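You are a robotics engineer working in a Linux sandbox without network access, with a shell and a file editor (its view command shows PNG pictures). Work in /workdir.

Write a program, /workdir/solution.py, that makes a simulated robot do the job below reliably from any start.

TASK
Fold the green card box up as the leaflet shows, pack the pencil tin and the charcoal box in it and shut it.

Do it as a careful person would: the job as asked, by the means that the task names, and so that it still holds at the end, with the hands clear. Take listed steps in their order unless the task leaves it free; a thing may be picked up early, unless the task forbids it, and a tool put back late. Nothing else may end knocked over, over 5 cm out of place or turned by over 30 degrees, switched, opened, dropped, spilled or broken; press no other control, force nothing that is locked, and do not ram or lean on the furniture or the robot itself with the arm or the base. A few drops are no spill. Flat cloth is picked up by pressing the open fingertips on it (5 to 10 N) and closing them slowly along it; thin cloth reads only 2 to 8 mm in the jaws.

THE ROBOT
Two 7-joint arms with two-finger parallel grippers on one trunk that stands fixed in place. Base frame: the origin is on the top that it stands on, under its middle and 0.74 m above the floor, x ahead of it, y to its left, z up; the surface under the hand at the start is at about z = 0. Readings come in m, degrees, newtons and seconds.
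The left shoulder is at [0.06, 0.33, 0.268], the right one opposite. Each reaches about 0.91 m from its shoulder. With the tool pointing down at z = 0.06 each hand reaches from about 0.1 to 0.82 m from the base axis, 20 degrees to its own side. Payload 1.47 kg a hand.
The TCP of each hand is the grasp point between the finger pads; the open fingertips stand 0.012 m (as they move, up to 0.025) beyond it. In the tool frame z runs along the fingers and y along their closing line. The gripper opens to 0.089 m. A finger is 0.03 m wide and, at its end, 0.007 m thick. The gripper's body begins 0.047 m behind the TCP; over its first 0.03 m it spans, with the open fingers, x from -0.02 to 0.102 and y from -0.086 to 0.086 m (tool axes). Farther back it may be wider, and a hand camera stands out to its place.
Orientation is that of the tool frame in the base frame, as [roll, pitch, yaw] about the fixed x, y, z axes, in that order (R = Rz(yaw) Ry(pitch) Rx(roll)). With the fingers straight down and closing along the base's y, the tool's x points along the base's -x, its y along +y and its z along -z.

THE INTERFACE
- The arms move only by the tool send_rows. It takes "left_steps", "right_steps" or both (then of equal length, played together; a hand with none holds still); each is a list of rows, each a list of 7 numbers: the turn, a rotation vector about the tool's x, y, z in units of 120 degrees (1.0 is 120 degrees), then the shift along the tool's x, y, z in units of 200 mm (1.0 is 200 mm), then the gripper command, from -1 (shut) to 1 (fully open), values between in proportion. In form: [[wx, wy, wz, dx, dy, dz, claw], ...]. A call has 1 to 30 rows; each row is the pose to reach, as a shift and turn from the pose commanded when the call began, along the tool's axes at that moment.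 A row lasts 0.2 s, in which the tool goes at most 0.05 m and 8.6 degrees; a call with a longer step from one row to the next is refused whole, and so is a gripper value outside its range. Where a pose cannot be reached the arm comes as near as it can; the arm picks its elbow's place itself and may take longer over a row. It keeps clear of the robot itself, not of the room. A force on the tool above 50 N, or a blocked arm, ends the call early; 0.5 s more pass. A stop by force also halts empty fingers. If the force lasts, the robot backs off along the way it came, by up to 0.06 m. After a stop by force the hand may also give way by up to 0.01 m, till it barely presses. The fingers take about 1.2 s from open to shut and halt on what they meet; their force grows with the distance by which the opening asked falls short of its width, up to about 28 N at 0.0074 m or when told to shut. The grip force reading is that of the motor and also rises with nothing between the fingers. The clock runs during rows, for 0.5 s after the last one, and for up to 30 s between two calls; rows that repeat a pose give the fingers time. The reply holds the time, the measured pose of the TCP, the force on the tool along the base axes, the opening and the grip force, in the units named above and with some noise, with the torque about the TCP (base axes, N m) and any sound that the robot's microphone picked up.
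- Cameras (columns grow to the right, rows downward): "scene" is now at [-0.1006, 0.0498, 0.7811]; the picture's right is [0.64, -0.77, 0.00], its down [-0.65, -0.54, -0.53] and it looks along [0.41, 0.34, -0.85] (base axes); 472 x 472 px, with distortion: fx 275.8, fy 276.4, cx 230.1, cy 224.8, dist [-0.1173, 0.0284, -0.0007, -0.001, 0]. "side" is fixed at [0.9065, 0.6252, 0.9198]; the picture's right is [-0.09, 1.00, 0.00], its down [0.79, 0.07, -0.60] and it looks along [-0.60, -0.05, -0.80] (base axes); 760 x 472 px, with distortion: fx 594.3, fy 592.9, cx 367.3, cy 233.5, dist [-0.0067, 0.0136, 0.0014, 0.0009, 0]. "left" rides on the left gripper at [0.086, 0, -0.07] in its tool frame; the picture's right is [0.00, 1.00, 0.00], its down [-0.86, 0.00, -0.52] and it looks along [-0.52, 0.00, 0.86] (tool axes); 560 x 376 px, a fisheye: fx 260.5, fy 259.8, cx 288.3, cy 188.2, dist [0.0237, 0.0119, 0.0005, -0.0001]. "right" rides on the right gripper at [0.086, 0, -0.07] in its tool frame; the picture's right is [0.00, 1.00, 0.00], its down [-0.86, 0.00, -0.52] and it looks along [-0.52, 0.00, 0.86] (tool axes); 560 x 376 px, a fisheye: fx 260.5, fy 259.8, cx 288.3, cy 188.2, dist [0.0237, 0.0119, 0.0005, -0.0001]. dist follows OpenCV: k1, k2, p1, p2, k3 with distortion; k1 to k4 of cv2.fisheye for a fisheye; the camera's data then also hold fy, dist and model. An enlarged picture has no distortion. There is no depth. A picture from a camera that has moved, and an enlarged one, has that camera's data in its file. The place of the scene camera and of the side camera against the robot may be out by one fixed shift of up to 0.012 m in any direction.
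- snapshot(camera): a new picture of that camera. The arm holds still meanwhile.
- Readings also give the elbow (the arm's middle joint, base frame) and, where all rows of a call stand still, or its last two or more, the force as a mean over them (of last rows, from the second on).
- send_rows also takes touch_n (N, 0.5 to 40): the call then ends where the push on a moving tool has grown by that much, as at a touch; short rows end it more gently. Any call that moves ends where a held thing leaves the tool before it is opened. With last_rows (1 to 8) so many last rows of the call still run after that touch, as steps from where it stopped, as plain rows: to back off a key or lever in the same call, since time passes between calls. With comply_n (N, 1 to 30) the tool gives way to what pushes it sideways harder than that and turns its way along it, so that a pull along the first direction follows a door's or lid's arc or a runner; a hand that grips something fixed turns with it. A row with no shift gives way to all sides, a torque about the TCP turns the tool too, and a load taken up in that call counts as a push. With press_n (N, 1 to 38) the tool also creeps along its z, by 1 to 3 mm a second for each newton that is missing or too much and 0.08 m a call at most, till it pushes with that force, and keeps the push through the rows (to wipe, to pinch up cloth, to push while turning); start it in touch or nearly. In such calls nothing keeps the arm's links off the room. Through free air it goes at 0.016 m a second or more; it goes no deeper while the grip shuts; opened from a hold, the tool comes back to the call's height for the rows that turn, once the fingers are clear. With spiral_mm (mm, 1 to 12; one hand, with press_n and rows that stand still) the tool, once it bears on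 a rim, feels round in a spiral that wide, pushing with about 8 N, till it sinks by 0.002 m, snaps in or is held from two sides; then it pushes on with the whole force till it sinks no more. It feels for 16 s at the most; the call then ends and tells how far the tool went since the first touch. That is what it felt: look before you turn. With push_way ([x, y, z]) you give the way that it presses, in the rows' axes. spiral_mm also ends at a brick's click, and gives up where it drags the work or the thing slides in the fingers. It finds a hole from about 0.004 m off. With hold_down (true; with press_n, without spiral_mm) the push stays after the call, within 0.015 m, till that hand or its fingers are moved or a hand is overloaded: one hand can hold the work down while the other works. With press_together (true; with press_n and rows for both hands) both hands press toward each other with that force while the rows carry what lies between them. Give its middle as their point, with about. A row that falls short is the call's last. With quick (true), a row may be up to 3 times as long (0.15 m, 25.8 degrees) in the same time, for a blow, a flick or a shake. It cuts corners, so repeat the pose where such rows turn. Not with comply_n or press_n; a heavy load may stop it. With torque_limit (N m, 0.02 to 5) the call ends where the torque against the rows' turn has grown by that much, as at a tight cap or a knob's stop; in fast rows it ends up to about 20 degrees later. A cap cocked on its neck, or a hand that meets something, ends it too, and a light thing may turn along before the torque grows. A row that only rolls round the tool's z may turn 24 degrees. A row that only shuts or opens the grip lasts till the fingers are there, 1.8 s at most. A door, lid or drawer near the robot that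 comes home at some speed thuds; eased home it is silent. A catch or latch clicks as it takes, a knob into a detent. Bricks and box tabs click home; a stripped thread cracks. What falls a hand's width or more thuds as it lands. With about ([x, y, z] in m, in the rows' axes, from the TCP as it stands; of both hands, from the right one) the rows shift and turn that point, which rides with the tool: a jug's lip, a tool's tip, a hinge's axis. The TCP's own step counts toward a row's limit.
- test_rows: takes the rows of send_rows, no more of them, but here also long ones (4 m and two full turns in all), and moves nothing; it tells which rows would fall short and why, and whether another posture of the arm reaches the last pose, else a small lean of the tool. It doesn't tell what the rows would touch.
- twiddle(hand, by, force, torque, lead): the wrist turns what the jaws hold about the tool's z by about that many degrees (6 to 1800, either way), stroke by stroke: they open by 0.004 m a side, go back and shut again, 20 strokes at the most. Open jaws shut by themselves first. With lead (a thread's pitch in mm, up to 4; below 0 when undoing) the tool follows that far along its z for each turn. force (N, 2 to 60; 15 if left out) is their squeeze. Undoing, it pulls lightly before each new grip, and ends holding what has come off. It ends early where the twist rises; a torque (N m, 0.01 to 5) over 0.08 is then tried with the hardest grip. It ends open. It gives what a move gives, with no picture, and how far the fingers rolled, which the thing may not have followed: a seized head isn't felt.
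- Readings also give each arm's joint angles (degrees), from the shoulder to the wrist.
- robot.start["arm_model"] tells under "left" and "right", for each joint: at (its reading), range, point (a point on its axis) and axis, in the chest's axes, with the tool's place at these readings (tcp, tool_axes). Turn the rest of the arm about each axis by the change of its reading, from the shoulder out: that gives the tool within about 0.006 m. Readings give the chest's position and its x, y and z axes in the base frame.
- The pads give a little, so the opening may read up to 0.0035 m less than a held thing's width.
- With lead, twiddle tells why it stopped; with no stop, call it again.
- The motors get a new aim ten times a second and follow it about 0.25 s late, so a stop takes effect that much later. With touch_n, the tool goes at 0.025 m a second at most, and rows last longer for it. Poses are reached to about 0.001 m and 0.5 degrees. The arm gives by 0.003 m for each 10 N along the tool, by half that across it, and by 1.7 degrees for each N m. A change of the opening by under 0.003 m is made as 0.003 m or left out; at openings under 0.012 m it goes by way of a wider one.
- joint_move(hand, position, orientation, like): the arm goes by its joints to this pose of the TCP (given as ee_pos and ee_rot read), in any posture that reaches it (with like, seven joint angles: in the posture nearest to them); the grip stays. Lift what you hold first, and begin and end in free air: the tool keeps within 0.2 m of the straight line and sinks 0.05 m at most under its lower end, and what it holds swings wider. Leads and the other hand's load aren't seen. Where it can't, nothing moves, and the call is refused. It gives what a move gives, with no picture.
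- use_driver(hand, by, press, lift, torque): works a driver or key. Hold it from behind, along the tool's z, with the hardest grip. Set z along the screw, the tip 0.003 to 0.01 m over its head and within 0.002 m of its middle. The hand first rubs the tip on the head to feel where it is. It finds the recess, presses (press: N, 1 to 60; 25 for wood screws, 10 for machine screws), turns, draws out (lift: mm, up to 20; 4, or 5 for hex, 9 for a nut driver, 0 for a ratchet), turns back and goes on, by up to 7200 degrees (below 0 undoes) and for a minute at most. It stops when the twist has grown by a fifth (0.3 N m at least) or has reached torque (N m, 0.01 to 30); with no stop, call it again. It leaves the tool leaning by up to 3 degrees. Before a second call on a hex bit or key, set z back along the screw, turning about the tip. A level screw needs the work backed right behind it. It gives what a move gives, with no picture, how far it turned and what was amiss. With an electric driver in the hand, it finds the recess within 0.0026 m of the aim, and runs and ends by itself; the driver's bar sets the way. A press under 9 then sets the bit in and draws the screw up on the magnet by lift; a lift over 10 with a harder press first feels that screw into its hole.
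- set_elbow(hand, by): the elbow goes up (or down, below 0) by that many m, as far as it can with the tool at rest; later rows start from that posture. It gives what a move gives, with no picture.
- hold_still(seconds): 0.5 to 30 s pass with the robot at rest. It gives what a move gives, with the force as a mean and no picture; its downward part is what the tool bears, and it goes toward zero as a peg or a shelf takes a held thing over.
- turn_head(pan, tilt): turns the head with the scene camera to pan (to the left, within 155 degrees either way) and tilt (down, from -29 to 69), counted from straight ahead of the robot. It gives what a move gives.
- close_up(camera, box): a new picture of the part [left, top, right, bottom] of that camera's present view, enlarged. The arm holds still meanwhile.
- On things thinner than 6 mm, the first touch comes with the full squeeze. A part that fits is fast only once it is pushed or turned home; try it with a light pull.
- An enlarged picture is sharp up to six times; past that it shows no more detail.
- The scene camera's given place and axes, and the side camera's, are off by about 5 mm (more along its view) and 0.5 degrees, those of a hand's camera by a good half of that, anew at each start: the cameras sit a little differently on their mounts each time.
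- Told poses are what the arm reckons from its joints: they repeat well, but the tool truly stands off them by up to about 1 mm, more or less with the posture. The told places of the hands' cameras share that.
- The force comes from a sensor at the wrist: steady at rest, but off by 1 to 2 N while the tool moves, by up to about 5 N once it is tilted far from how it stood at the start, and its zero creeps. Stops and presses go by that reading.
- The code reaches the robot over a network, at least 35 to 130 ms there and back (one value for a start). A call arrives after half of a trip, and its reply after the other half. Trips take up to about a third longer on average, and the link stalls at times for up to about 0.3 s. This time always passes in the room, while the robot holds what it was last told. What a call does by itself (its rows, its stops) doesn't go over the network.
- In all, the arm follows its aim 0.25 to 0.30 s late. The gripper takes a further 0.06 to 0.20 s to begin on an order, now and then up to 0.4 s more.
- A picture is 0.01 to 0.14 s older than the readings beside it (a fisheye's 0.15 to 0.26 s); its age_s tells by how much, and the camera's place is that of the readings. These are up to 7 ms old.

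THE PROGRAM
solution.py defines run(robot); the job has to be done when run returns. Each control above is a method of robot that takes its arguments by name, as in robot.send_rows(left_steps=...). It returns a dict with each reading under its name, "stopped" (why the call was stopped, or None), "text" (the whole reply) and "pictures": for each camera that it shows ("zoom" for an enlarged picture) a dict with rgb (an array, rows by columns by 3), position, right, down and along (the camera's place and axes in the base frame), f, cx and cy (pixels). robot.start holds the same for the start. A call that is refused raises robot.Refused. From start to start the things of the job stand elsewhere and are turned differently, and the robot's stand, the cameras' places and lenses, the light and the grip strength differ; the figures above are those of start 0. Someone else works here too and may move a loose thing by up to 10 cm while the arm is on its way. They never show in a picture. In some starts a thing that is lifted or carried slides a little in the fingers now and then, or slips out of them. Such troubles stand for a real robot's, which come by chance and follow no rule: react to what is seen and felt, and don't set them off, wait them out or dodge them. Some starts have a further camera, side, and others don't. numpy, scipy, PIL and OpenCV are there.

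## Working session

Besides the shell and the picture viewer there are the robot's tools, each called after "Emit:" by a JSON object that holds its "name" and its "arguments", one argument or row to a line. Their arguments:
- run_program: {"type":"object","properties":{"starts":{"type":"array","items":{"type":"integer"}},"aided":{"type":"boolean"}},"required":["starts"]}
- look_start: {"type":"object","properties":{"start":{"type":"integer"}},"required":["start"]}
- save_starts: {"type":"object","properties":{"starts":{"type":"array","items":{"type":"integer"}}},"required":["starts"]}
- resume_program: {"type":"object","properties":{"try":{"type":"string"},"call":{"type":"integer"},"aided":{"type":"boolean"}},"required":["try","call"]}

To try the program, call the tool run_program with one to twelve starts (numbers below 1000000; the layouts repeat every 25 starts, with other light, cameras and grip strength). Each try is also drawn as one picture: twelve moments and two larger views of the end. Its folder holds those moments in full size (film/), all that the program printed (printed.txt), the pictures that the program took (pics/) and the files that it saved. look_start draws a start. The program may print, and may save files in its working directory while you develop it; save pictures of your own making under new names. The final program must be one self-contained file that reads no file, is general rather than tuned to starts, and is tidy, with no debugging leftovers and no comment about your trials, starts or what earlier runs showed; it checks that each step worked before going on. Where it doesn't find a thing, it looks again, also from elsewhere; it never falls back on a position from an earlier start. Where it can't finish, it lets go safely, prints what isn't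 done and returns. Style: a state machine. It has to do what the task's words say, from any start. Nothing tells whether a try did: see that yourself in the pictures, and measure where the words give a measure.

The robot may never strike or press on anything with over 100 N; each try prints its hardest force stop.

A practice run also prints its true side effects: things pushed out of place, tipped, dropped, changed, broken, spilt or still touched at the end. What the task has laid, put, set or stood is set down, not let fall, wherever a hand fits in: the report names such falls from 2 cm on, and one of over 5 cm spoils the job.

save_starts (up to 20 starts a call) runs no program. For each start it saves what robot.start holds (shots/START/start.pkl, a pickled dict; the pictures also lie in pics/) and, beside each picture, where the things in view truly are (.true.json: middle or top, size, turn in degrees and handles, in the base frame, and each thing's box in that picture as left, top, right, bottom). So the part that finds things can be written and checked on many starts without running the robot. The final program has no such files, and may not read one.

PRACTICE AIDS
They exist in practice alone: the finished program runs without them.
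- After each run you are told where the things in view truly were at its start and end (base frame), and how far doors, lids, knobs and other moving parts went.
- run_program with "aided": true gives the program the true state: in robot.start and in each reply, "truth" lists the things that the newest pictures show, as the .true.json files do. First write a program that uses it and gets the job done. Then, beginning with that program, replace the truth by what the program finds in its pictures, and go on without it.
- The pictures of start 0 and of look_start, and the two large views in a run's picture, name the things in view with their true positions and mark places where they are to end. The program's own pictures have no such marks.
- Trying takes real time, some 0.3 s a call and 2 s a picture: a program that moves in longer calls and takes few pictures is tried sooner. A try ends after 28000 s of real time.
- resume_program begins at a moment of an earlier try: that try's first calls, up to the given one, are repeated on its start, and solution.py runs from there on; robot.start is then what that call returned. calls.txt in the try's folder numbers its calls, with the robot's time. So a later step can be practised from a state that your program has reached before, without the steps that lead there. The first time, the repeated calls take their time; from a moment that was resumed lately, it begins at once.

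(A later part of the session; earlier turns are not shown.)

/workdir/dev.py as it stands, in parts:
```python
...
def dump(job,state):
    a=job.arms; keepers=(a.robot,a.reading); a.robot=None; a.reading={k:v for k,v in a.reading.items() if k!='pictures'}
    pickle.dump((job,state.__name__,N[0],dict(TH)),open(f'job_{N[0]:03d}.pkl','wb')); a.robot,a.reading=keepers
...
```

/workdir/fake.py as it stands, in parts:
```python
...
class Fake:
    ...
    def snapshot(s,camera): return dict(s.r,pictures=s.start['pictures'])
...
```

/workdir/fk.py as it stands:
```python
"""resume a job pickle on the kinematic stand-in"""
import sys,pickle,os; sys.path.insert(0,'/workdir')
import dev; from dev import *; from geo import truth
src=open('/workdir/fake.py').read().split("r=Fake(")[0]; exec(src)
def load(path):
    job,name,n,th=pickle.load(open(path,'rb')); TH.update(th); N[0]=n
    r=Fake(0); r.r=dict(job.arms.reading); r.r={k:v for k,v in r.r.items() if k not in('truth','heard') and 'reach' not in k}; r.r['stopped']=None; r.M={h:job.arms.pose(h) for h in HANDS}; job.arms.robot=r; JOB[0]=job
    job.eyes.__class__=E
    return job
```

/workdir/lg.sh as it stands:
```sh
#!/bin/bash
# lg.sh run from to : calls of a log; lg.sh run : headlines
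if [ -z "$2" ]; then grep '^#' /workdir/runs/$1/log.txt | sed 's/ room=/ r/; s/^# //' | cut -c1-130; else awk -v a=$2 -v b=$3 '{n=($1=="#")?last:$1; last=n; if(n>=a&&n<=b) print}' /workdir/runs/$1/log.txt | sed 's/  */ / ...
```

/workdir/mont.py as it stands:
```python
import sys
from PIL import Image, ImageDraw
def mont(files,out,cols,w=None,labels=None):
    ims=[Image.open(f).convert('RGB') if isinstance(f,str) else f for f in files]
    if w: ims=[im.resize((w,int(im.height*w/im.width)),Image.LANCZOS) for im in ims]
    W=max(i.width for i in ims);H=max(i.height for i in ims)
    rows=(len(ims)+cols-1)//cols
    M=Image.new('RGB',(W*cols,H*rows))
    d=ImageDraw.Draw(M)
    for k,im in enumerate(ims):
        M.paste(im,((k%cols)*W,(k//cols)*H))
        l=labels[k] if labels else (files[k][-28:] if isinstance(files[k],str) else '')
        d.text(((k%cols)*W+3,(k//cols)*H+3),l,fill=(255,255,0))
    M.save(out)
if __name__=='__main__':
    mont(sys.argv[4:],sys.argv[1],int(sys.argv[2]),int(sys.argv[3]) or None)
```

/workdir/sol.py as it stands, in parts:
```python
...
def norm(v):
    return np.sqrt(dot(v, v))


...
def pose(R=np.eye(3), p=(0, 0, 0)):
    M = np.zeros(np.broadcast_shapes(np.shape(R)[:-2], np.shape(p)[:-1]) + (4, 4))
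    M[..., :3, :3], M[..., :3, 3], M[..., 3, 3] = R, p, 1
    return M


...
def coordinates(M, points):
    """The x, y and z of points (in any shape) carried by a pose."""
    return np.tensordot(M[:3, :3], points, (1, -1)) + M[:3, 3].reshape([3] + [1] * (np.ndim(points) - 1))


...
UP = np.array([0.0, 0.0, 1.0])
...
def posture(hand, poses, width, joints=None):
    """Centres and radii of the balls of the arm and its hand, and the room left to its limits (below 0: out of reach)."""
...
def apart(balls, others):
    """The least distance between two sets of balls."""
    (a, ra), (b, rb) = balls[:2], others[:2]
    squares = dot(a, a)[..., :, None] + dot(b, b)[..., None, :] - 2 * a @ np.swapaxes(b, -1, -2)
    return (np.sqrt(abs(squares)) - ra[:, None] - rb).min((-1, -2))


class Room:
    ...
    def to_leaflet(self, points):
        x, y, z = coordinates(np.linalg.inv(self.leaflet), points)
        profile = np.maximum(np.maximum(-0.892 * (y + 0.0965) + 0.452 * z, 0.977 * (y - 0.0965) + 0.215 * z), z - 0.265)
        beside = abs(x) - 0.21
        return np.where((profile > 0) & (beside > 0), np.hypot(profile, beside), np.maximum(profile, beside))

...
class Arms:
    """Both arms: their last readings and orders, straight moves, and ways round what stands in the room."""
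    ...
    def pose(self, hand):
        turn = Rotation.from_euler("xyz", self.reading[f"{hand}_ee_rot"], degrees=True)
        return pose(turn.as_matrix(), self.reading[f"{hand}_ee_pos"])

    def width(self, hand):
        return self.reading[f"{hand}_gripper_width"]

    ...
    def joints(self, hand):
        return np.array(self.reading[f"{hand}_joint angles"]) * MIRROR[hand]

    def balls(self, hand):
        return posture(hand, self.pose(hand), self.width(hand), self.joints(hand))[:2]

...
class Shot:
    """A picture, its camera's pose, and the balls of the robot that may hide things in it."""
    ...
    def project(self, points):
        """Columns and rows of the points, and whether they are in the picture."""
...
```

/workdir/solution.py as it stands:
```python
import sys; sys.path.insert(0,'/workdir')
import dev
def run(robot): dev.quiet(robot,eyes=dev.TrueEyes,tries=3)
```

```bash
cd /workdir; ./lg.sh 068_start0 | grep -v ^OK; ./lg.sh 068_start0 82 88 150; echo ...; ./lg.sh 068_start0 404 467 125
```

```text
11 t=19 shift_box  [right side] v0 by left r22 at (382,464,138.7) -> (379,511,138.7)
20 t=37 crease  [right side] v0 by left r24 at (379,502,140.5)
51 t=104 shift_box  [left side] v0 by left r21 at (381,499,138.3) -> (375,513,140.5)
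59 t=123 crease  [left side] v0 by left r20 at (375,514,140.7)
82 t=174 crease  [left back ear] v0 by left r24 at (366,519,143.7)
TROUBLE at 87 in crease: the left arm was stopped: stopped in row 3 (right hand): the force on the tool passed its limit at 71 N (
92 t=189 crease  [left back ear] v0 by left r24 at (368,516,143.7)
134 t=276 shift_box  [right back ear] v0 by left r24 at (367,516,144.5) -> (373,522,137.0)
147 t=302 crease  [right back ear] v0 by left r24 at (374,523,137.5)
167 t=345 crease  [right front ear] v0 by left r15 at (375,523,137.2)
193 t=396 crease  [left front ear] v0 by left r16 at (374,522,137.5)
210 t=431 clear pencil tin [front wall] v0 by left r14 at (373,521,137.3)
225 t=467 crease  [front wall] v0 by left r14 at (373,521,137.3)
271 t=567 shift_box  [left wing] v0 by left r24 at (371,519,137.1) -> (451,619,142.3)
281 t=590 crease  [left wing] v0 by left r24 at (451,619,142.6)
303 t=642 crease  [right wing] v0 by left r15 at (440,628,144.3)
325 t=696 shift_box  [flap] v0 by right r24 at (450,619,143.1) -> (490,559,140.9)
336 t=719 crease  [flap] v0 by right r23 at (490,558,141.2)
369 t=788 shift_box  [back wall] v0 by right r24 at (493,564,141.1) -> (413,544,148.6)
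381 t=813 crease  [back wall] v0 by right r24 at (414,544,148.7)
400 t=864 pack  [pencil tin] v0 by left r24 at (414,543,148.9)
417 t=900 pack  [charcoal box] v0 by left r24 at (414,543,148.9)
437 t=943 pack  [charcoal box] v0 by left r24 at (414,543,148.9)
TROUBLE at 444 in pack: the left arm was stopped: stopped in row 14 (left hand): the held thing left the tool; the commanded pose 
TROUBLE at 446 in recover: the left arm finds no clear way
452 t=978 pack  [charcoal box] v0 by left r24 at (414,543,148.9)
TROUBLE at 465 in pack: the fingers don't hold the charcoal box
END missing ['charcoal box', 'lid'] t=1005 calls=467 wall=909
 82 t=174 snap view<check:928 
# OK left side {'LS': 87}
# 82 t=174 crease [left back ear] v0 by left room=24 at (366,519,143.7)
 83 t=175 release<hold:983 r tip=[-4.9 46.7 78.8] F=[-0.2 -0.3 -1.] w=0.0 
 84 t=176 hold release<hold:984 r tip=[-4.6 46.1 81.2] F=[0.1 -0.4 -0.6] w=0.0 
 85 t=178 release<hold:984 r tip=[1.4 42.1 111.2] F=[0.1 -0.7 -0.4] w=0.0 
 86 t=180 give_way<make_room:789 l tip=[-82.5 51.7 143.3] F=[0.2 -1.2 -0.3] w=59.8 
 87 t=181 give_way<make_room:789 l tip=[-93.9 67.5 151.8] F=[0.7 -0.1 0.] w=59.8 STOP row 3 (right hand): the force on the tool passed its limit at 71
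# TROUBLE at 87 in crease: the left arm was stopped: stopped in row 3 (right hand): the force on the tool passed its limit at 71 N (the readings are f
 88 t=182 let_go<recover:1452 l tip=[-93.2 66.9 151.7] F=[-0.4 -0.7 0.1] w=59.8 
...
 404 t=868 snap view<pick:928 
 405 t=873 travel<pick:808 l tip=[-26.1 -218. 74.4] F=[-0.1 -0.5 -0.1] w=71.7 
 406 t=874 travel<pick:808 l tip=[-25. -223.2 68.] F=[-0.2 -0.2 -0.3] w=71.7 
 407 t=877 pick<pack:1260 l tip=[-24.9 -222.6 8.6] F=[-0.1 -0.5 0.1] w=71.7 
 408 t=880 pick<pack:1262 l tip=[-25. -222.7 3.1] F=[-0.1 -0.6 0.4] w=44.1 
 409 t=881 pick<pack:1266 l tip=[-25. -223.1 42.8] F=[-0.3 -0.7 -0.7] w=44.1 
 410 t=886 travel<put:808 l tip=[-17.5 -98.7 82.4] F=[-0.1 -0.6 -0.6] w=44.1 
 411 t=888 travel<put:808 l tip=[0.4 -22.9 80.3] F=[-0. -0.7 -0.7] w=44.1 
 412 t=893 put<pack:1281 l tip=[0.3 -23. 5.7] F=[-0.1 -0.3 0.7] w=44.1 
 413 t=895 put<pack:1285 l tip=[0.3 -23. 7.1] F=[-0.2 -0.8 0.] w=53.9 
 414 t=897 put<pack:1286 l tip=[-0. -22.9 92.1] F=[-0.1 -0.8 -0.3] w=53.9 
 415 t=900 travel<view:808 l tip=[28.5 -43.6 77.6] F=[0.4 -0.6 -1.] w=53.9 el=72 
 416 t=900 set_ travel<view:808 !!left hand out of reach, approa row 1
 417 t=900 snap view<pack:928 
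 418 t=908 give_way<make_room:789 r tip=[-224.7 318.8 262.] F=[-0.4 -0.3 0.6] w=0.0 el=61 
 419 t=910 give_way<make_room:789 r tip=[-291.7 348.9 304.6] F=[-0.3 -0.1 0.6] w=0.0 el=57 
 420 t=911 set_ give_way<make_room:789 !!right hand out of reach, appro row 1
 421 t=912 set_ give_way<make_room:789 !!right hand out of reach, appro row 1
 422 t=914 travel<view:808 l tip=[-131.3 213.5 185.6] F=[-0.3 -0.2 -0.8] w=53.9 
 423 t=916 travel<view:808 l tip=[-114.2 409.1 145.] F=[-0.2 -0.7 -0.1] w=53.9 el=65 
 424 t=918 travel<view:808 l tip=[41.5 511.9 94.1] F=[-0.2 -0.7 -0.4] w=53.9 el=110 
 425 t=919 set_ travel<view:808 !!left hand out of reach, approa row 1
 426 t=920 hold travel<view:808 l tip=[40.9 512.2 94.1] F=[-0.1 -0.8 0.] w=53.9 el=101 
 427 t=922 travel<view:808 l tip=[41.8 511.9 94.] F=[-0.3 -0.5 0.] w=53.9 el=100 
 428 t=922 snap view<pick:928 
 429 t=926 travel<pick:808 l tip=[83.5 488.9 76.6] F=[-0.8 -0.7 0.2] w=66.1 
 430 t=927 travel<pick:808 l tip=[93.7 482.5 71.5] F=[-0.3 -0.2 -0.4] w=66.1 
 431 t=930 pick<park:1260 l tip=[93.7 481.7 11.4] F=[-0.3 -0.7 -0.2] w=66.1 
 432 t=933 pick<park:1262 l tip=[94.3 480.7 7.] F=[-0.2 -1. 0.4] w=37.1 
 433 t=934 pick<park:1266 l tip=[94.6 480.5 46.5] F=[-0.3 -0.5 -0.7] w=37.1 
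 434 t=937 travel<put:808 l tip=[-17.3 519.4 47.1] F=[-0.1 -0.9 -0.7] w=37.1 
 435 t=940 put<park:1281 l tip=[-17.1 519.5 7.] F=[-0.6 -0.8 0.3] w=37.1 
 436 t=942 put<park:1285 l tip=[-17.2 519.7 8.1] F=[-0.5 -0.8 -0.4] w=47.6 
 437 t=943 put<park:1286 l tip=[-16.9 519.8 58.9] F=[-0.4 -0.7 0.] w=47.6 
# 437 t=943 pack [charcoal box] v0 by left room=24 at (414,543,148.9)
 438 t=945 travel<view:808 l tip=[-9.9 518.9 90.6] F=[-0.4 -0.7 -0.2] w=47.6 
 439 t=945 snap view<pick:928 
 440 t=948 travel<pick:808 l tip=[-17.5 520.4 66.9] F=[-0.1 -0.5 0.1] w=65.5 
 441 t=950 pick<pack:1260 l tip=[-17.5 520. 7.2] F=[-0.1 -0.5 0.] w=65.5 
 442 t=953 pick<pack:1262 l tip=[-17.5 520. 2.7] F=[-0.1 -0.4 0.5] w=37.1 
 443 t=954 pick<pack:1266 l tip=[-17.6 519.7 42.8] F=[-0.1 -0.5 -0.6] w=37.1 
 444 t=958 travel<put:808 l tip=[-108.7 417.5 153.7] F=[0. -0.4 -0.3] w=14.3 !!heard thud STOP row 14 (left hand): the held t
# TROUBLE at 444 in pack: the left arm was stopped: stopped in row 14 (left hand): the held thing left the tool; the commande
 445 t=959 let_go<recover:1452 l tip=[-108.8 417.3 154.5] F=[-0.2 -0.2 -0.1] w=0.0 
 446 t=960 let_go<recover:1452 r tip=[-291.8 348.6 304.8] F=[-0.3 -0.3 0.5] w=0.0 
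# TROUBLE at 446 in recover: the left arm finds no clear way
 447 t=972 let_go<recover:1452 l tip=[-108.7 417.3 154.5] F=[-0.2 -0.2 -0.3] w=0.0 
 448 t=973 let_go<recover:1452 r tip=[-291.8 348.6 304.8] F=[-0.3 -0.3 0.5] w=0.0 
 449 t=975 travel<view:808 l tip=[-112.8 206.4 188.] F=[-0.2 -0.7 -0.4] w=0.0 el=75 
 450 t=977 travel<view:808 l tip=[-38.3 59.8 197.2] F=[-0.2 -0.6 -0.1] w=0.0 el=101 
 451 t=978 set_ travel<view:808 !!left hand out of reach, approa row 1
 452 t=978 snap view<recover:928 
# 452 t=978 pack [charcoal box] v0 by left room=24 at (414,543,148.9)
 453 t=981 travel<view:808 l tip=[-104. 257.6 165.7] F=[-0.3 -0.9 -0.2] w=0.0 
 454 t=983 travel<view:808 l tip=[-34. 442.4 106.2] F=[-0.1 -0.4 -0.4] w=0.0 el=70 
 455 t=984 travel<view:808 l tip=[15. 479.6 76.9] F=[-0.3 -0.8 -0.3] w=0.0 el=96 
 456 t=985 set_ travel<view:808 !!left hand out of reach, approa row 1
 457 t=986 set_ travel<view:808 !!left hand out of reach, approa row 1
 458 t=987 hold travel<view:808 l tip=[15.4 479.6 77.] F=[-0.2 -0.5 0.] w=0.0 
 459 t=988 travel<view:808 l tip=[14.2 480.3 78.9] F=[-0.1 -0.6 0.1] w=0.0 
 460 t=988 snap view<pick:928 
 461 t=993 travel<pick:808 l tip=[-70.7 461.6 71.7] F=[0.1 -0.5 -0.2] w=66.5 el=40 
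 462 t=995 travel<pick:808 l tip=[-97.3 449.1 67.9] F=[0. -0.6 0.] w=66.5 el=54 
 463 t=996 set_ travel<pick:808 !!left hand out of reach, approa row 1
 464 t=999 pick<pack:1260 l tip=[-97.1 448.9 7.7] F=[0. -0.6 0.] w=66.5 
 465 t=1002 pick<pack:1262 l tip=[-96.9 448.8 2.4] F=[0.1 -0.6 0.] w=0.0 
# TROUBLE at 465 in pack: the fingers don't hold the charcoal box
 466 t=1004 let_go<finish:1452 l tip=[-97.1 448.6 95.1] F=[-0.1 -0.9 -0.4] w=0.0 
 467 t=1005 let_go<finish:1452 r tip=[-291.6 348.6 304.8] F=[0.1 -0.3 0.6] w=0.0 
# END missing ['charcoal box', 'lid'] t=1005 calls=467 wall=909
```

```bash
cd /workdir; ./lg.sh 068_start6 56 63 150;  ./lg.sh 068_start6 106 127 190; echo; ./lg.sh 068_start13 114 136 190
```

```text
 56 t=115 give_way<make_room:789 r tip=[-212.5 97.9 175.6] F=[0. -0.4 -0.5] w=0.0 
 57 t=118 travel<pick:808 l tip=[-1.7 -270.9 69.3] F=[-0.2 -0.3 0.6] w=72.0 
 58 t=122 pick<park:1260 l tip=[-1.1 -270.7 8.8] F=[-0.2 -0.3 0.4] w=72.0 
 59 t=124 pick<park:1262 l tip=[-1. -270.8 3.4] F=[-0.1 -0.4 0.9] w=43.9 
 60 t=126 pick<park:1266 l tip=[-1. -270.4 43.5] F=[-0.1 -0.3 -0.6] w=43.9 
 61 t=128 travel<put:808 l tip=[-195.1 -300.2 43.9] F=[0.1 -0.6 -0.1] w=43.9 
 62 t=130 travel<put:808 l tip=[-256.3 -295. 42.2] F=[0.1 -0.4 0.4] w=24.5 STOP row 4 (left hand): the held thing left the tool; the commanded pose is
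# TROUBLE at 62 in clear: the left arm was stopped: stopped in row 4 (left hand): the held thing left the tool; the commanded pose is now the measured
 63 t=132 let_go<recover:1446 l tip=[-256.1 -295. -0.1] F=[-0.1 -0.4 1.2] w=0.0 
 106 t=226 set_ travel<view:808 !!left hand out of reach, approa row 1
 107 t=226 snap view<check:928 
# OK left side {'LS': 87}
# 107 t=226 crease [left back ear] v0 by left room=24 at (397,487,132.9)
 108 t=228 give_way<make_room:789 l tip=[-119.3 -88.9 178.3] F=[0.1 -0.1 0.2] w=60.1 el=60 O=[2 -5 23] 
 109 t=229 set_ give_way<make_room:789 !!left hand out of reach, approa row 1
 110 t=231 release<hold:983 r tip=[-4.3 45.5 81.9] F=[-1.2 -1.3 0.5] w=0.0 
 111 t=232 hold release<hold:984 r tip=[-4.3 45.5 81.8] F=[-1.6 -1.6 0.3] w=0.0 
 112 t=233 release<hold:984 r tip=[-0.6 44.2 97.2] F=[-2.1 -1.6 0.1] w=0.0 !!right hand out of reach, appro row 2 (row 2: the arm would me
# TROUBLE at 112 in crease: the right arm was stopped: it falls short
 113 t=234 let_go<recover:1452 l tip=[-119.2 -89.2 178.2] F=[0.4 -0.2 0.4] w=60.1 el=60 
 114 t=235 let_go<recover:1452 r tip=[-0.5 43.8 104.3] F=[-1.5 -0.7 0.5] w=0.0 el=54 
 115 t=244 travel<view:808 l tip=[68.9 -61.1 185.2] F=[-0.1 -0.5 0.5] w=60.1 el=50 
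 116 t=245 set_ travel<view:808 !!left hand out of reach, approa row 1
 117 t=245 snap view<recover:928 
# 117 t=245 crease [left back ear] v0 by left room=24 at (399,485,133.1)
 118 t=248 give_way<make_room:789 l tip=[-58.6 58.2 190.2] F=[0.5 -0.2 0.4] w=60.1 el=102 STOP row 9 (right hand): the force on the tool passed its limit at 50 N (the reading
# TROUBLE at 118 in crease: the left arm was stopped: stopped in row 9 (right hand): the force on the tool passed its limit at 50 N (the readings are from after the stop); the commanded pose
 119 t=248 let_go<recover:1452 l tip=[-57.5 58.4 191.3] F=[0.4 -0.5 0.3] w=60.1 el=102 
 120 t=249 let_go<recover:1452 r tip=[5. 45.8 105.3] F=[-2. -0.9 0.7] w=0.0 el=55 
 121 t=256 travel<view:808 l tip=[-52.6 -69.2 187.6] F=[0.1 -0.4 0.7] w=60.1 
 122 t=257 set_ travel<view:808 !!left hand out of reach, approa row 1
 123 t=257 snap view<recover:928 
# 123 t=257 crease [left back ear] v0 by left room=24 at (399,485,133.1)
 124 t=259 give_way<make_room:789 l tip=[-153.7 101.4 186.1] F=[0.1 -0.4 0.4] w=60.1 el=71 
 125 t=260 give_way<make_room:789 l tip=[-169. 166.4 179.] F=[0.2 -0.3 0.4] w=60.1 el=99 !!left hand out of reach, approa row 3 (row 3: the arm would me
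# TROUBLE at 125 in crease: the left arm was stopped: it falls short
 126 t=261 let_go<finish:1452 l tip=[-169.2 165.9 179.3] F=[0.3 -0.4 0.5] w=60.1 el=99 
 127 t=262 let_go<finish:1452 r tip=[4.9 45.8 105.3] F=[-1.8 -1.2 -0.1] w=0.0 el=55 
# END missing ['right back ear', 'left back ear', 'right front ear', 'left front ear', 'front wall', 'right wing', 'left wing', 'flap', 'back wall', 'pencil tin', 'charcoal box', 'lid'] t=26

 114 t=265 snap view<check:928 
# OK right side {'RS': 89}
# 114 t=265 crease [right back ear] v0 by left room=15 at (430,456,118.9)
 115 t=267 release<hold:983 r tip=[5.6 50. 80.6] F=[2. 0.1 -0.7] w=0.0 el=47 
 116 t=268 hold release<hold:984 r tip=[5.3 49.4 80.6] F=[1.8 0.2 -1.1] w=0.0 el=47 
 117 t=270 release<hold:984 r tip=[6.2 43.4 110.4] F=[1.7 0.2 -1.2] w=0.0 el=47 
 118 t=272 give_way<make_room:789 l tip=[-135.2 101.9 177.] F=[-0.3 -0.7 -1.] w=59.5 
 119 t=273 give_way<make_room:789 l tip=[-144.5 112.5 177.6] F=[-0.3 -0.7 -0.6] w=59.5 !!left hand out of reach, approa row 1 (row 1: the arm would me
# TROUBLE at 119 in crease: the left arm was stopped: it falls short
 120 t=274 let_go<recover:1452 l tip=[-144.4 112.2 177.7] F=[-0.3 -0.7 -0.5] w=59.5 
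 121 t=275 let_go<recover:1452 r tip=[6.2 43.4 110.3] F=[1.7 0.1 -1.3] w=0.0 el=48 
 122 t=278 travel<view:808 l tip=[-51.5 -43.6 224.5] F=[-0.6 -0.6 -0.7] w=59.5 
 123 t=278 snap view<recover:928 
# 123 t=278 crease [right back ear] v0 by left room=14 at (429,455,119.0)
 124 t=280 give_way<make_room:789 l tip=[-159.1 110.5 187.8] F=[-0.6 -0.6 -0.5] w=59.5 !!left hand out of reach, approa row 8 (row 8: the arm would me
# TROUBLE at 124 in crease: the left arm was stopped: it falls short
 125 t=281 let_go<recover:1452 l tip=[-158.9 110.1 187.9] F=[-0.4 -0.6 -0.4] w=59.5 
 126 t=282 let_go<recover:1452 r tip=[6.7 42. 110.3] F=[1.7 0.1 -1.3] w=0.0 el=47 
 127 t=284 travel<view:808 l tip=[-93.5 33.3 196.4] F=[-0.8 -0.4 -0.7] w=59.5 
 128 t=284 snap view<recover:928 
# 128 t=284 crease [right back ear] v0 by left room=14 at (429,455,119.0)
 129 t=288 travel<hold:808 r tip=[-41.2 196.8 203.2] F=[1.6 -0.2 -1.1] w=0.0 el=59 
 130 t=290 travel<hold:808 r tip=[9. 255.3 100.1] F=[1.8 0.4 -0.6] w=0.0 
 131 t=291 set_ travel<hold:808 !!right hand out of reach, appro row 1
 132 t=293 hold travel<hold:808 r tip=[8.3 254.8 100.4] F=[1.8 0.1 -0.8] w=0.0 
 133 t=294 travel<hold:808 r tip=[7.3 254.5 101.2] F=[1.7 0.2 -0.7] w=0.0 
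 134 t=297 hold:961 r tip=[7. 254.5 48.9] F=[1.7 0.2 -0.6] w=0.0 !!right hand out of reach, appro row 12 (row 12: the arm would 
# TROUBLE at 134 in crease: the right arm was stopped: it falls short
 135 t=298 let_go<finish:1452 l tip=[-93.7 33.4 196.3] F=[-0.7 -0.7 -1.] w=59.5 
 136 t=299 let_go<finish:1452 r tip=[7.3 255.1 103.] F=[2.2 0.5 -1.] w=0.0 
# END missing ['right back ear', 'left back ear', 'right front ear', 'left front ear', 'front wall', 'right wing', 'left wing', 'flap', 'back wall', 'pencil tin', 'charcoal box', 'lid'] t=29
```

```bash
cd /workdir; cat > stub.py <<'E'
import sys; sys.path.insert(0,'/workdir')
import dev
from dev import *
def run(robot):
    a=Arms(robot); L,R=a.balls('left'),a.balls('right')
    D=norm(L[0][:,None]-R[0][None])-L[1][:,None]-R[1][None]
    for k in np.argsort(D.ravel())[:4]: print(np.unravel_index(k,D.shape)[0],np.unravel_index(k,D.shape)[1],round(D.ravel()[k]*1000))
    pickle.dump({k:v for k,v in robot.start.items() if k!='pictures'},open('r.pkl','wb'))
    for cam in('scene','side','left','right'):
        try: robot.snapshot(camera=cam)
        except Exception as e: pass
    s=Shot(robot.snapshot(camera='scene')['pictures']['scene'],None)
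    c=s.project((a.pose('left')[:3,3]+a.pose('right')[:3,3])/2+UP*.06)[0]
    robot.close_up(camera='scene',box=[int(c[0]-80),int(c[1]-80),int(c[0]+80),int(c[1]+80)])
E
cp stub.py solution.py; ./lg.sh 068_start10 188 200 150; ./lg.sh 068_start2 296 331 130; ./lg.sh 068_start7 356 381 140
```

```text
 188 t=431 hold fold:1045 l tip=[-35.9 186.5 14.6] F=[-0.8 2.3 3.9] w=40.5 O=[3 -1 27] LW=156
 189 t=433 fold:1046 l tip=[-86.9 184.7 85.9] F=[0.3 0.5 0.] w=40.1 O=[3 -1 27] LW=93
 190 t=436 travel<view:808 l tip=[-29.8 47.2 117.] F=[-0.2 0.3 0.] w=40.1 O=[3 -1 27] 
 191 t=436 snap view<check:928 
# OK left wing {'LW': 93}
 192 t=440 release<choose:983 r tip=[-4.3 252.8 87.1] F=[0.3 0.3 -0.5] w=0.0 
 193 t=442 hold release<choose:984 r tip=[-4.3 252.4 87.3] F=[0.2 0.3 -0.4] w=0.0 
 194 t=443 release<choose:984 r tip=[-3.1 246.7 110.6] F=[0.4 0.3 -0.8] w=0.0 
# TROUBLE at 194 in choose: the right arm finds no clear way
 195 t=458 let_go<recover:1452 l tip=[-33.5 48.5 116.7] F=[-0.1 0.5 -0.1] w=40.1 
 196 t=459 let_go<recover:1452 r tip=[-3. 246.7 110.6] F=[0.3 0.3 -0.7] w=0.0 
# TROUBLE at 196 in recover: the right arm finds no clear way
 197 t=474 let_go<recover:1452 l tip=[-33.5 48.5 116.7] F=[-0.1 0.4 0.1] w=40.1 
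 198 t=475 let_go<recover:1452 r tip=[-3.1 246.7 110.6] F=[0.4 0.2 -0.7] w=0.0 
# TROUBLE at 198 in recover: the right arm finds no clear way
 199 t=492 let_go<finish:1452 l tip=[-33.5 48.5 116.7] F=[-0. 0.3 -0.3] w=40.1 
 200 t=492 let_go<finish:1452 r tip=[-3.1 246.7 110.6] F=[0.4 0.1 -0.9] w=0.0 
# END missing ['right wing', 'flap', 'back wall', 'pencil tin', 'charcoal box', 'lid'] t=492 calls=200 wall=508
 296 t=659 travel<take_wall:808 l tip=[-8.3 -32.5 114.3] F=[-0.3 0.4 0.3] w=35.3 
 297 t=661 travel<take_wall:808 l tip=[-0.2 -77.1 90.4] F=[-0.1 0.4 0.1] w=35.3 
 298 t=664 take_wall<slide:1191 l tip=[0.4 -77.2 30.4] F=[0.1 0.3 0.] w=35.3 
 299 t=666 take_wall<slide:1194 l tip=[0.5 -77.3 29.9] F=[0.2 0.5 0.1] w=9.5 IW=96
 300 t=670 slide<shift_box:1219 l tip=[0.4 -77.3 29.9] F=[0.2 1.6 2.9] w=9.5 
 301 t=672 leave_wall<slide:1201 l tip=[0.5 -77.9 29.9] F=[-0.1 0.4 0.3] w=34.3 IW=94
 302 t=673 leave_wall<slide:1202 l tip=[0.3 -78.2 96.] F=[-0.1 0.3 0.3] w=34.3 
 303 t=675 travel<view:808 l tip=[-3.6 32.8 113.7] F=[-0.1 0. 0.3] w=34.3 
 304 t=675 snap view<shift_box:928 
# 304 t=675 crease [back wall] v0 by right room=24 at (480,443,152.8)
 305 t=677 travel<take_wall:808 l tip=[0.1 -77.6 89.4] F=[0.1 0.3 0.3] w=34.3 
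 306 t=680 take_wall<back_wall:1191 l tip=[0.7 -77.9 29.3] F=[0.3 0.4 0.1] w=34.3 
 307 t=682 take_wall<back_wall:1194 l tip=[0.7 -77.7 28.9] F=[0.2 0.3 0.1] w=9.5 IW=96
 308 t=690 travel<back_wall:808 r tip=[-7.1 473.7 284.] F=[0.9 0.5 0.2] w=0.0 el=55 O=[0 1 1] 
 309 t=694 travel<back_wall:808 r tip=[14.7 500.7 257.9] F=[0.8 0.9 0.2] w=0.0 el=102 O=[0 0 0] STOP row 11 (right hand): the arm 
# TROUBLE at 309 in crease: the right arm was stopped: stopped in row 11 (right hand): the arm was blocked (forearm on something o
 310 t=696 let_go<recover:1451 l tip=[0.7 -77.8 28.7] F=[0.2 0.4 0.3] w=24.5 IW=95
 311 t=697 let_go<recover:1452 l tip=[0.7 -77.8 95.1] F=[0.1 0.4 0.4] w=24.5 
 312 t=698 let_go<recover:1452 r tip=[14.2 500.3 258.] F=[0.7 0.9 0.3] w=0.0 el=103 O=[0 0 0] 
 313 t=702 travel<view:808 l tip=[-0.2 28.3 156.8] F=[0.5 0.4 0.1] w=24.5 
 314 t=705 travel<view:808 l tip=[7.2 79.2 185.] F=[0.2 0.1 0.1] w=24.5 
 315 t=705 snap view<recover:928 
# 315 t=705 crease [back wall] v0 by right room=24 at (480,442,152.8)
 316 t=709 travel<take_wall:808 l tip=[-1.8 -22.2 125.7] F=[-0. 0.4 0.4] w=34.3 
 317 t=712 travel<take_wall:808 l tip=[0.3 -78.3 89.6] F=[0.4 0.2 0.4] w=34.3 
 318 t=715 take_wall<back_wall:1191 l tip=[0.7 -77.8 29.5] F=[0.4 0.1 0.4] w=34.3 
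 319 t=717 take_wall<back_wall:1194 l tip=[0.7 -77.9 29.2] F=[0.2 0.1 0.6] w=9.5 IW=96
# TROUBLE at 319 in crease: the right arm finds no clear way
 320 t=725 let_go<recover:1451 l tip=[0.7 -77.9 29.1] F=[0.2 0.2 0.3] w=24.5 IW=95
 321 t=726 let_go<recover:1452 l tip=[0.7 -77.9 94.9] F=[0.1 0.5 0.5] w=24.5 
 322 t=727 let_go<recover:1452 r tip=[15.9 499.9 258.] F=[0.7 1. 0.5] w=0.0 el=103 O=[0 0 0] 
 323 t=729 travel<view:808 l tip=[26.9 -20.2 255.2] F=[0.1 0.2 0.2] w=24.5 
 324 t=729 snap view<recover:928 
# 324 t=729 crease [back wall] v0 by right room=24 at (479,442,152.9)
 325 t=732 travel<take_wall:808 l tip=[-0.1 -78.9 88.7] F=[0.2 0.1 0.2] w=34.3 
 326 t=733 hold travel<take_wall:808 l tip=[-0.2 -79.1 89.2] F=[0. 0. 0.3] w=34.3 
 327 t=736 take_wall<back_wall:1191 l tip=[0.2 -78.5 28.5] F=[-0.1 0.5 0.5] w=34.3 
 328 t=738 take_wall<back_wall:1194 l tip=[-0. -78.6 29.4] F=[0.1 0.7 0.6] w=9.5 IW=96
# TROUBLE at 328 in crease: the right arm finds no clear way
 329 t=746 let_go<finish:1451 l tip=[-0. -78.6 29.2] F=[0.1 0.5 0.4] w=24.5 IW=95
 330 t=747 let_go<finish:1452 l tip=[-0. -78.6 94.4] F=[0.3 0.5 -0.1] w=24.5 
 331 t=748 let_go<finish:1452 r tip=[15.9 499.7 258.] F=[0.7 0.8 0.4] w=0.0 el=103 O=[0 0 0] 
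# END missing ['back wall', 'pencil tin', 'charcoal box', 'lid'] t=748 calls=331 wall=723
 356 t=793 release:984 l tip=[-17.3 189.5 110.9] F=[-0.4 -0.1 0.5] w=0.0 el=86 
 357 t=798 travel<view:808 r tip=[-23.9 225.6 92.] F=[0.6 -0.3 0.] w=30.1 el=65 
 358 t=799 set_ travel<view:808 !!right hand out of reach, appro row 1
 359 t=799 snap view:928 
# 359 t=799 crease [back wall] v0 by right room=19 at (517,503,136.4)
 360 t=804 travel<take_wall:808 l tip=[-19.9 4.3 97.7] F=[0.1 0.5 -0.2] w=35.3 
 361 t=806 travel<take_wall:808 l tip=[-1.1 -78.4 90.3] F=[0.1 0.8 0.1] w=35.3 
 362 t=809 take_wall<back_wall:1191 l tip=[-0.2 -78.6 29.8] F=[0.4 0.6 -0.1] w=35.3 
 363 t=812 take_wall<back_wall:1194 l tip=[-0.2 -78.7 29.3] F=[0.1 0.5 -0.1] w=9.6 IW=98
 364 t=816 travel<back_wall:808 r tip=[-31.1 358. 125.2] F=[0.8 -0.3 -0.2] w=0.0 O=[1 0 0] 
 365 t=821 travel<back_wall:808 r tip=[-1.3 360.1 100.8] F=[0.8 -0.2 -0.1] w=0.0 el=40 O=[0 1 0] 
 366 t=822 set_ travel<back_wall:808 !!right hand out of reach, appro row 1
 367 t=823 hold travel<back_wall:808 r tip=[-1.4 360.1 100.7] F=[0.8 -0.9 -0.3] w=0.0 O=[0 1 0] 
 368 t=824 travel<back_wall:808 r tip=[0.6 360.5 99.3] F=[0.8 -0.2 -0.1] w=0.0 O=[0 0 0] 
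 369 t=826 back_wall:1141 l tip=[-0.2 -73.4 32.1] F=[-0.1 0.4 -0.8] w=9.6 BW=-2
 370 t=828 back_wall:1142 r tip=[0.2 280.3 15.1] F=[0.7 1.2 0.2] w=0.0 O=[0 -1 -1] F=68
 371 t=830 back_wall:1143 l tip=[-0.2 -78.5 29.5] F=[-0.1 -0.2 -0.5] w=9.6 F=66 L=8
 372 t=836 back_wall:1146 r tip=[1.2 142.3 52.2] F=[0.3 -0.3 -0.8] w=0.0 O=[0 0 0] BW=46 L=21
 373 t=839 back_wall:1146 r tip=[0.4 88.6 39.4] F=[0.5 4.4 0.3] w=0.0 O=[0 -4 -1] BW=90 L=11
 374 t=848 hold back_wall:1147 r tip=[0.3 88.6 39.4] F=[0.6 4.4 0.2] w=0.0 O=[0 -4 -1] 
 375 t=851 back_wall:1148 r tip=[0.6 260.6 119.7] F=[0.6 -0.4 -0.7] w=0.0 O=[1 1 0] F=58
 376 t=853 leave_wall<back_wall:1201 l tip=[-0.2 -78.6 30.] F=[0.4 0.6 -0.4] w=34.4 IW=96
 377 t=854 leave_wall<back_wall:1202 l tip=[0.3 -78.5 95.4] F=[0.1 0.5 -0.2] w=34.4 
 378 t=857 travel<view:808 r tip=[-47.7 234. 135.3] F=[0.5 -0.1 -0.5] w=0.0 el=43 
 379 t=858 set_ travel<view:808 !!right hand out of reach, appro row 1
 380 t=858 snap view<check:928 
# TROUBLE at 380 in check: the back wall stands at 90 degrees
 381 t=858 let_go<recover:1452 l tip=[-0. -78.4 95.4] F=[0.1 0.5 -0.4] w=34.4 
```

Emit:
{"name": "resume_program", "arguments": {
  "try": "068_start0",
  "call": 87
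}}

```text
start 0: the program ran to its end; ended at 182 s after 6 calls; force stops 1, the hardest at 71 N; side effects: none; picture: runs/069_start0/film.png
truly, at the start (base frame, m): green card box middle [0.382, 0.464, 0.002], turned 139.0 degrees; pencil tin middle [0.565, 0.709, 0.009], turned -103.0 degrees; green card box inside top [0.381, 0.463, 0.003], turned 139.0 degrees; charcoal box middle [0.085, 0.18, 0.009], turned 90.0 degrees; green card box leaflet middle [0.55, 0.288, 0.133], turned -133.0 degrees; green card box right side middle [0.299, 0.537, 0.002], turned to 0.0 degrees (shut 90.0, open 0.0); green card box front wall middle [0.453, 0.544, 0.002], turned to -0.0 degrees (shut 90.0, open 0.0); green card box back wall middle [0.312, 0.384, 0.002], turned to -0.0 degrees (shut 90.0, open 0.0); green card box right front ear middle [0.37, 0.618, 0.002], turned to -0.0 degrees (shut 90.0, open 0.0); green card box wall top middle [0.471, 0.565, 0.002], turned to -0.0 degrees (shut 90.0, open 0.0); green card box right back ear middle [0.229, 0.458, 0.002], turned to 0.0 degrees (shut 90.0, open 0.0); green card box left side middle [0.466, 0.391, 0.002], turned to 0.0 degrees (shut 90.0, open 0.0); green card box inner wall middle [0.489, 0.585, 0.002], turned to 0.0 degrees (shut 90.0, open 0.0); green card box left front ear middle [0.537, 0.471, 0.002], turned to -0.0 degrees (shut 90.0, open 0.0); green card box left back ear middle [0.396, 0.311, 0.002], turned to 0.0 degrees (shut 90.0, open 0.0); green card box left lid wing middle [0.319, 0.239, 0.002], turned to 0.0 degrees (shut 90.0, open 0.0)
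truly, at the end (base frame, m): green card box middle [0.368, 0.516, 0.002], turned 144.0 degrees; pencil tin middle [0.565, 0.709, 0.009], turned -103.0 degrees; green card box inside top [0.367, 0.515, 0.003], turned 144.0 degrees; charcoal box middle [0.085, 0.18, 0.009], turned 90.0 degrees; green card box back wall middle [0.305, 0.431, 0.002], turned to 0.0 degrees (shut 90.0, open 0.0); green card box left back ear middle [0.381, 0.376, 0.026], turned to -12.6 degrees (shut 90.0, open 0.0); green card box left side middle [0.439, 0.464, 0.026], turned to 87.0 degrees (shut 90.0, open 0.0); green card box right back ear middle [0.23, 0.487, 0.026], turned to -12.7 degrees (shut 90.0, open 0.0); green card box right side middle [0.297, 0.568, 0.026], turned to 86.8 degrees (shut 90.0, open 0.0); green card box lid middle [0.245, 0.349, 0.002], turned to -0.0 degrees (shut 90.0, open 0.0); green card box leaflet middle [0.55, 0.288, 0.133], turned -133.0 degrees; green card box left lid wing middle [0.325, 0.287, 0.002], turned to 0.0 degrees (shut 90.0, open 0.0); green card box front wall middle [0.431, 0.602, 0.002], turned to 0.1 degrees (shut 90.0, open 0.0); green card box left front ear middle [0.507, 0.546, 0.026], turned to -12.7 degrees (shut 90.0, open 0.0); green card box right lid wing middle [0.162, 0.406, 0.002], turned to 0.0 degrees (shut 90.0, open 0.0); green card box right front ear middle [0.355, 0.658, 0.026], turned to -12.8 degrees (shut 90.0, open 0.0)
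truly, parts that move: green card box right side turns from 90 (shut) to 0 (open) degrees: 0 at the start, 0 to 146.8 on the way, 86.8 at the end; green card box front wall turns from 90 (shut) to 0 (open) degrees: -0 at the start, -0 to 0.6 on the way, 0.1 at the end; green card box back wall turns from 90 (shut) to 0 (open) degrees: -0 at the start, -0 to 0.3 on the way, 0 at the end; green card box right front ear turns from 90 (shut) to 0 (open) degrees: -0 at the start, -27.9 to -0 on the way, -12.8 at the end; green card box wall top turns from 90 (shut) to 0 (open) degrees: -0 at the start, -0 to -0 on the way, -0 at the end; green card box right back ear turns from 90 (shut) to 0 (open) degrees: 0 at the start, -27.9 to 0.2 on the way, -12.7 at the end; green card box left side turns from 90 (shut) to 0 (open) degrees: 0 at the start, 0 to 146.6 on the way, 87 at the end; green card box inner wall turns from 90 (shut) to 0 (open) degrees: 0 at the start, 0 to 0 on the way, -0 at the end
25 15 -7
24 15 -1
27 20 4
26 20 11
```

```bash
cd /workdir; ls runs/069_start0/pics | tail -8; python mont.py /tmp/a.png 2 700 $(ls runs/069_start0/pics/*{zoom,side,right,left}*.png | tail -4)
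```

```text
113_left.json
113_left.png
114_right.json
114_right.png
115_scene.json
115_scene.png
116_zoom.json
116_zoom.png
```

View /tmp/a.png

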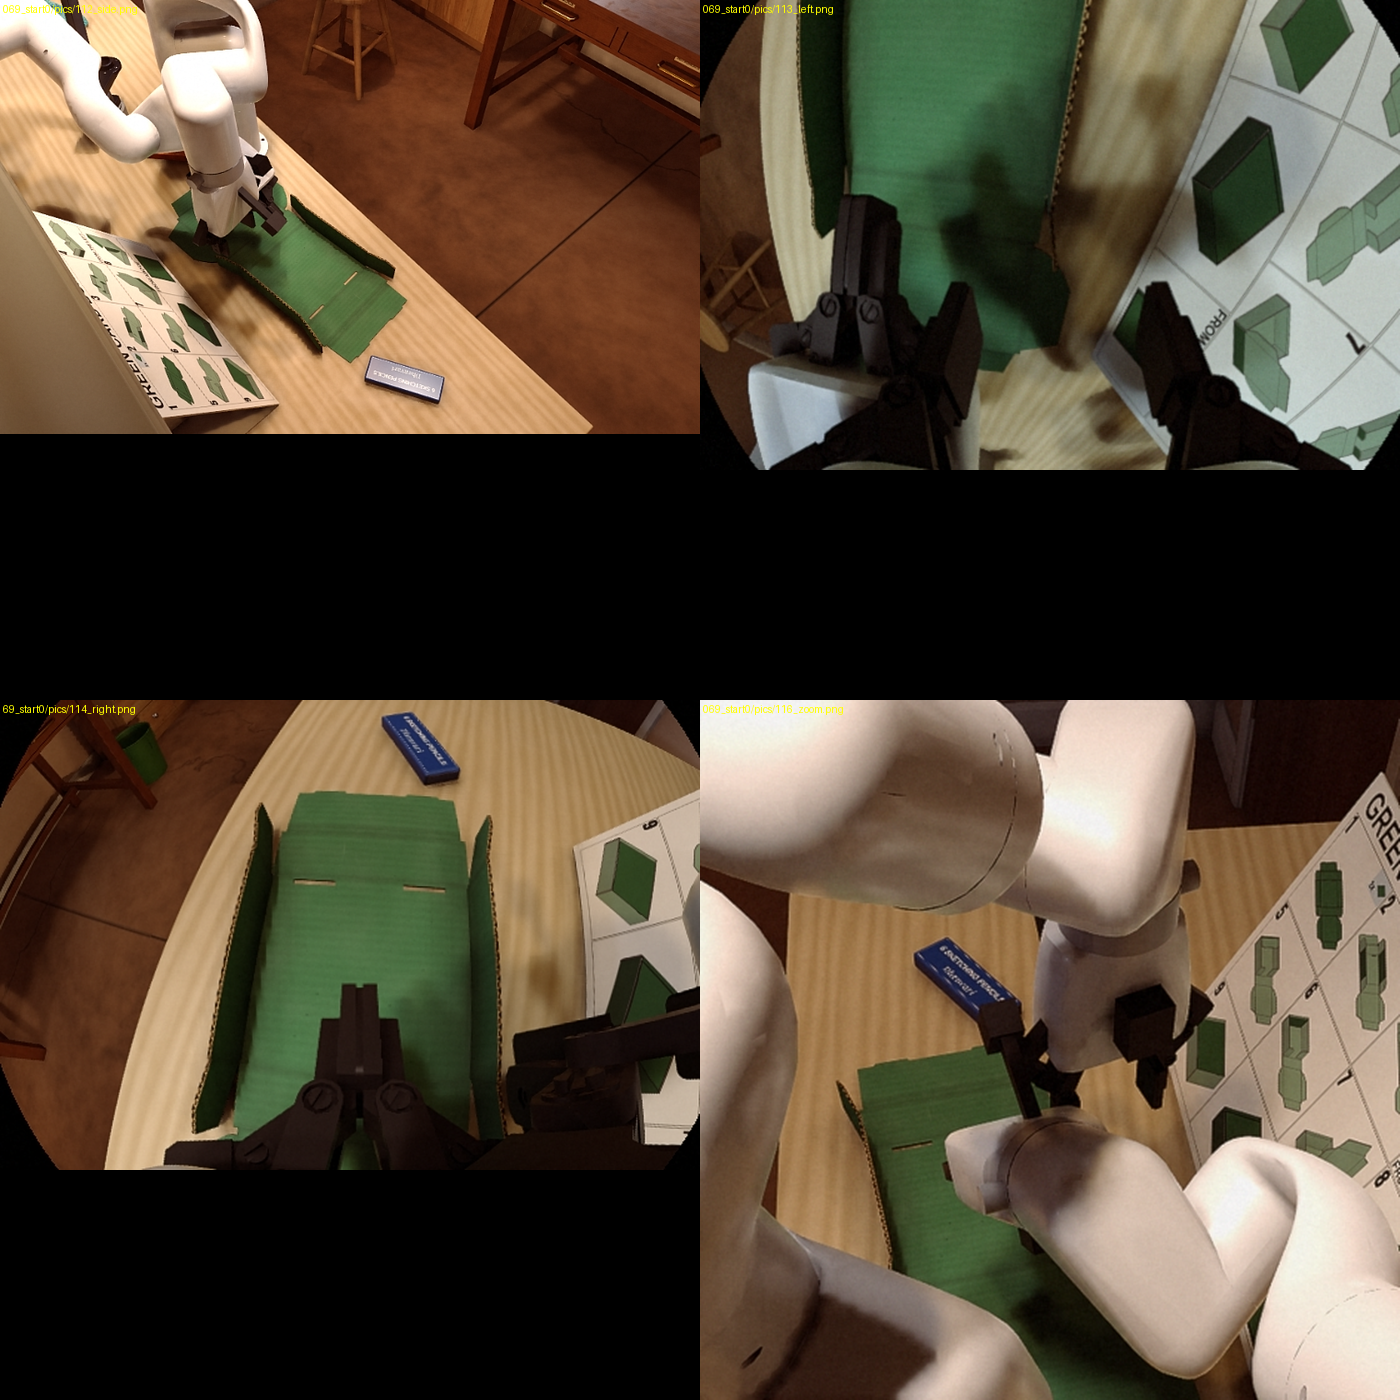

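```bash
cd /workdir; cat > /tmp/t1.py <<'E'
from fk import *
d=pickle.load(open('runs/068_start2/shot_315.pkl','rb')); job=load('runs/068_start2/job_315.pkl'); a=job.arms
print(a.joints('right'),a.pose('right')[:3,3])
c,r=a.balls('right'); room=a.room
for k in range(4,20): print(k,c[k],r[k],'leaf %.0f'%((room.to_leaflet(c[k])-r[k])*1000),'table y %.0f'%(coordinates(room.table,c[k])[1]*1000))
for s,n in((6,107),(6,117),(6,123),(13,114),(13,123),(13,128),(10,191),(0,82)):
    try: job=load(f'runs/068_start{s}/job_{n:03d}.pkl')
    except Exception as e: print(e); continue
    a=job.arms; L,R=a.balls('left'),a.balls('right')
    print(s,n,'apart %.0f'%(apart(L,R)*1000),[ (round(a.room.fit(h,a.pose(h),a.width(h),a.joints(h))[2]*1000),round(posture(h,a.pose(h),a.width(h),a.joints(h))[2]*1000)) for h in HANDS],a.joints('left'),a.joints('right'))
E
export OMP_NUM_THREADS=1 OPENBLAS_NUM_THREADS=1; python /tmp/t1.py | cut -c1-190; grep -h "would me" runs/068_start{6,13}/log.txt | wc -l; sed -n 's/.*\(row 12: the arm.\{60\}\).*/\1/p' runs/068_start13/*.txt | head -3
```

```text
[ 89.5 -48.2 -28.6 153.7 -22.   43.5  -4.3] [ 0.235 -0.007  0.28 ]
4 [ 0.044 -0.461  0.395] 0.065 leaf 560 table y 636
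5 [ 0.062 -0.52   0.487] 0.072 leaf 594 table y 691
6 [ 0.138 -0.476  0.5  ] 0.06 leaf 530 table y 713
7 [ 0.14  -0.388  0.535] 0.056 leaf 480 table y 653
8 [ 0.151 -0.334  0.5  ] 0.042 leaf 447 table y 622
9 [ 0.199 -0.266  0.485] 0.038 leaf 374 table y 608
10 [ 0.238 -0.19   0.452] 0.036 leaf 303 table y 581
11 [ 0.17  -0.181  0.451] 0.034 leaf 362 table y 527
12 [ 0.195 -0.14   0.477] 0.037 leaf 336 table y 516
13 [ 0.207 -0.123  0.501] 0.041 leaf 328 table y 513
14 [ 0.213 -0.098  0.454] 0.042 leaf 301 table y 499
15 [0.238 0.031 0.391] 0.025 leaf 281 table y 425
16 [ 0.23  -0.01   0.402] 0.016 leaf 293 table y 449
17 [ 0.219 -0.088  0.348] 0.026 leaf 270 table y 496
18 [ 0.235 -0.072  0.399] 0.04 leaf 259 table y 496
19 [ 0.248 -0.048  0.351] 0.034 leaf 234 table y 488
6 107 apart 25 [(92, 92), (28, 34)] [ 62.1   5.7 -43.7 107.2   4.2  68.8 -36.7] [ 86.7  72.4 -28.5  64.4  -7.2   2.5  45.7]
6 117 apart 1 [(90, 90), (35, 35)] [ 69.2 -18.8 -29.9 140.2 -16.8  47.1  16.5] [ 75.4  58.7  -9.9  65.1 -38.9  14.3  58.3]
6 123 apart 12 [(85, 85), (37, 37)] [ 49.7  -1.6 -28.3 121.9  -1.3  59.7  24.2] [ 76.4  58.4 -11.7  66.1 -39.7  12.5  60.6]
13 114 apart 90 [(81, 81), (38, 38)] [  6.6   6.7  10.7 125.6  -1.8  48.2  26.7] [ 79.3  68.5 -22.4  66.4 -35.1   1.4  64. ]
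13 123 apart 77 [(86, 86), (46, 46)] [  3.9  -5.1   9.1 119.5   0.9  65.8  18.6] [ 75.4  56.4 -13.6  69.9 -34.7   9.4  54.2]
13 128 apart 34 [(69, 83), (46, 46)] [ -3.8 -15.4   7.4 134.5   2.1  60.7  41.4] [ 75.4  56.5 -13.6  69.9 -34.7   9.4  54.2]
10 191 apart 148 [(88, 88), (87, 87)] [  6.4  -6.7  12.4 139.6   2.1  47.3   1.7] [ 17.5  55.1  36.4 112.7 -31.3 -16.6 -22.6]
0 82 apart 61 [(82, 82), (21, 21)] [ 29.1  -0.8  11.9 136.2   0.1  44.4 -54.6] [ 76.7  73.2 -12.8  57.6 -22.6   1.   40.3]
4
```

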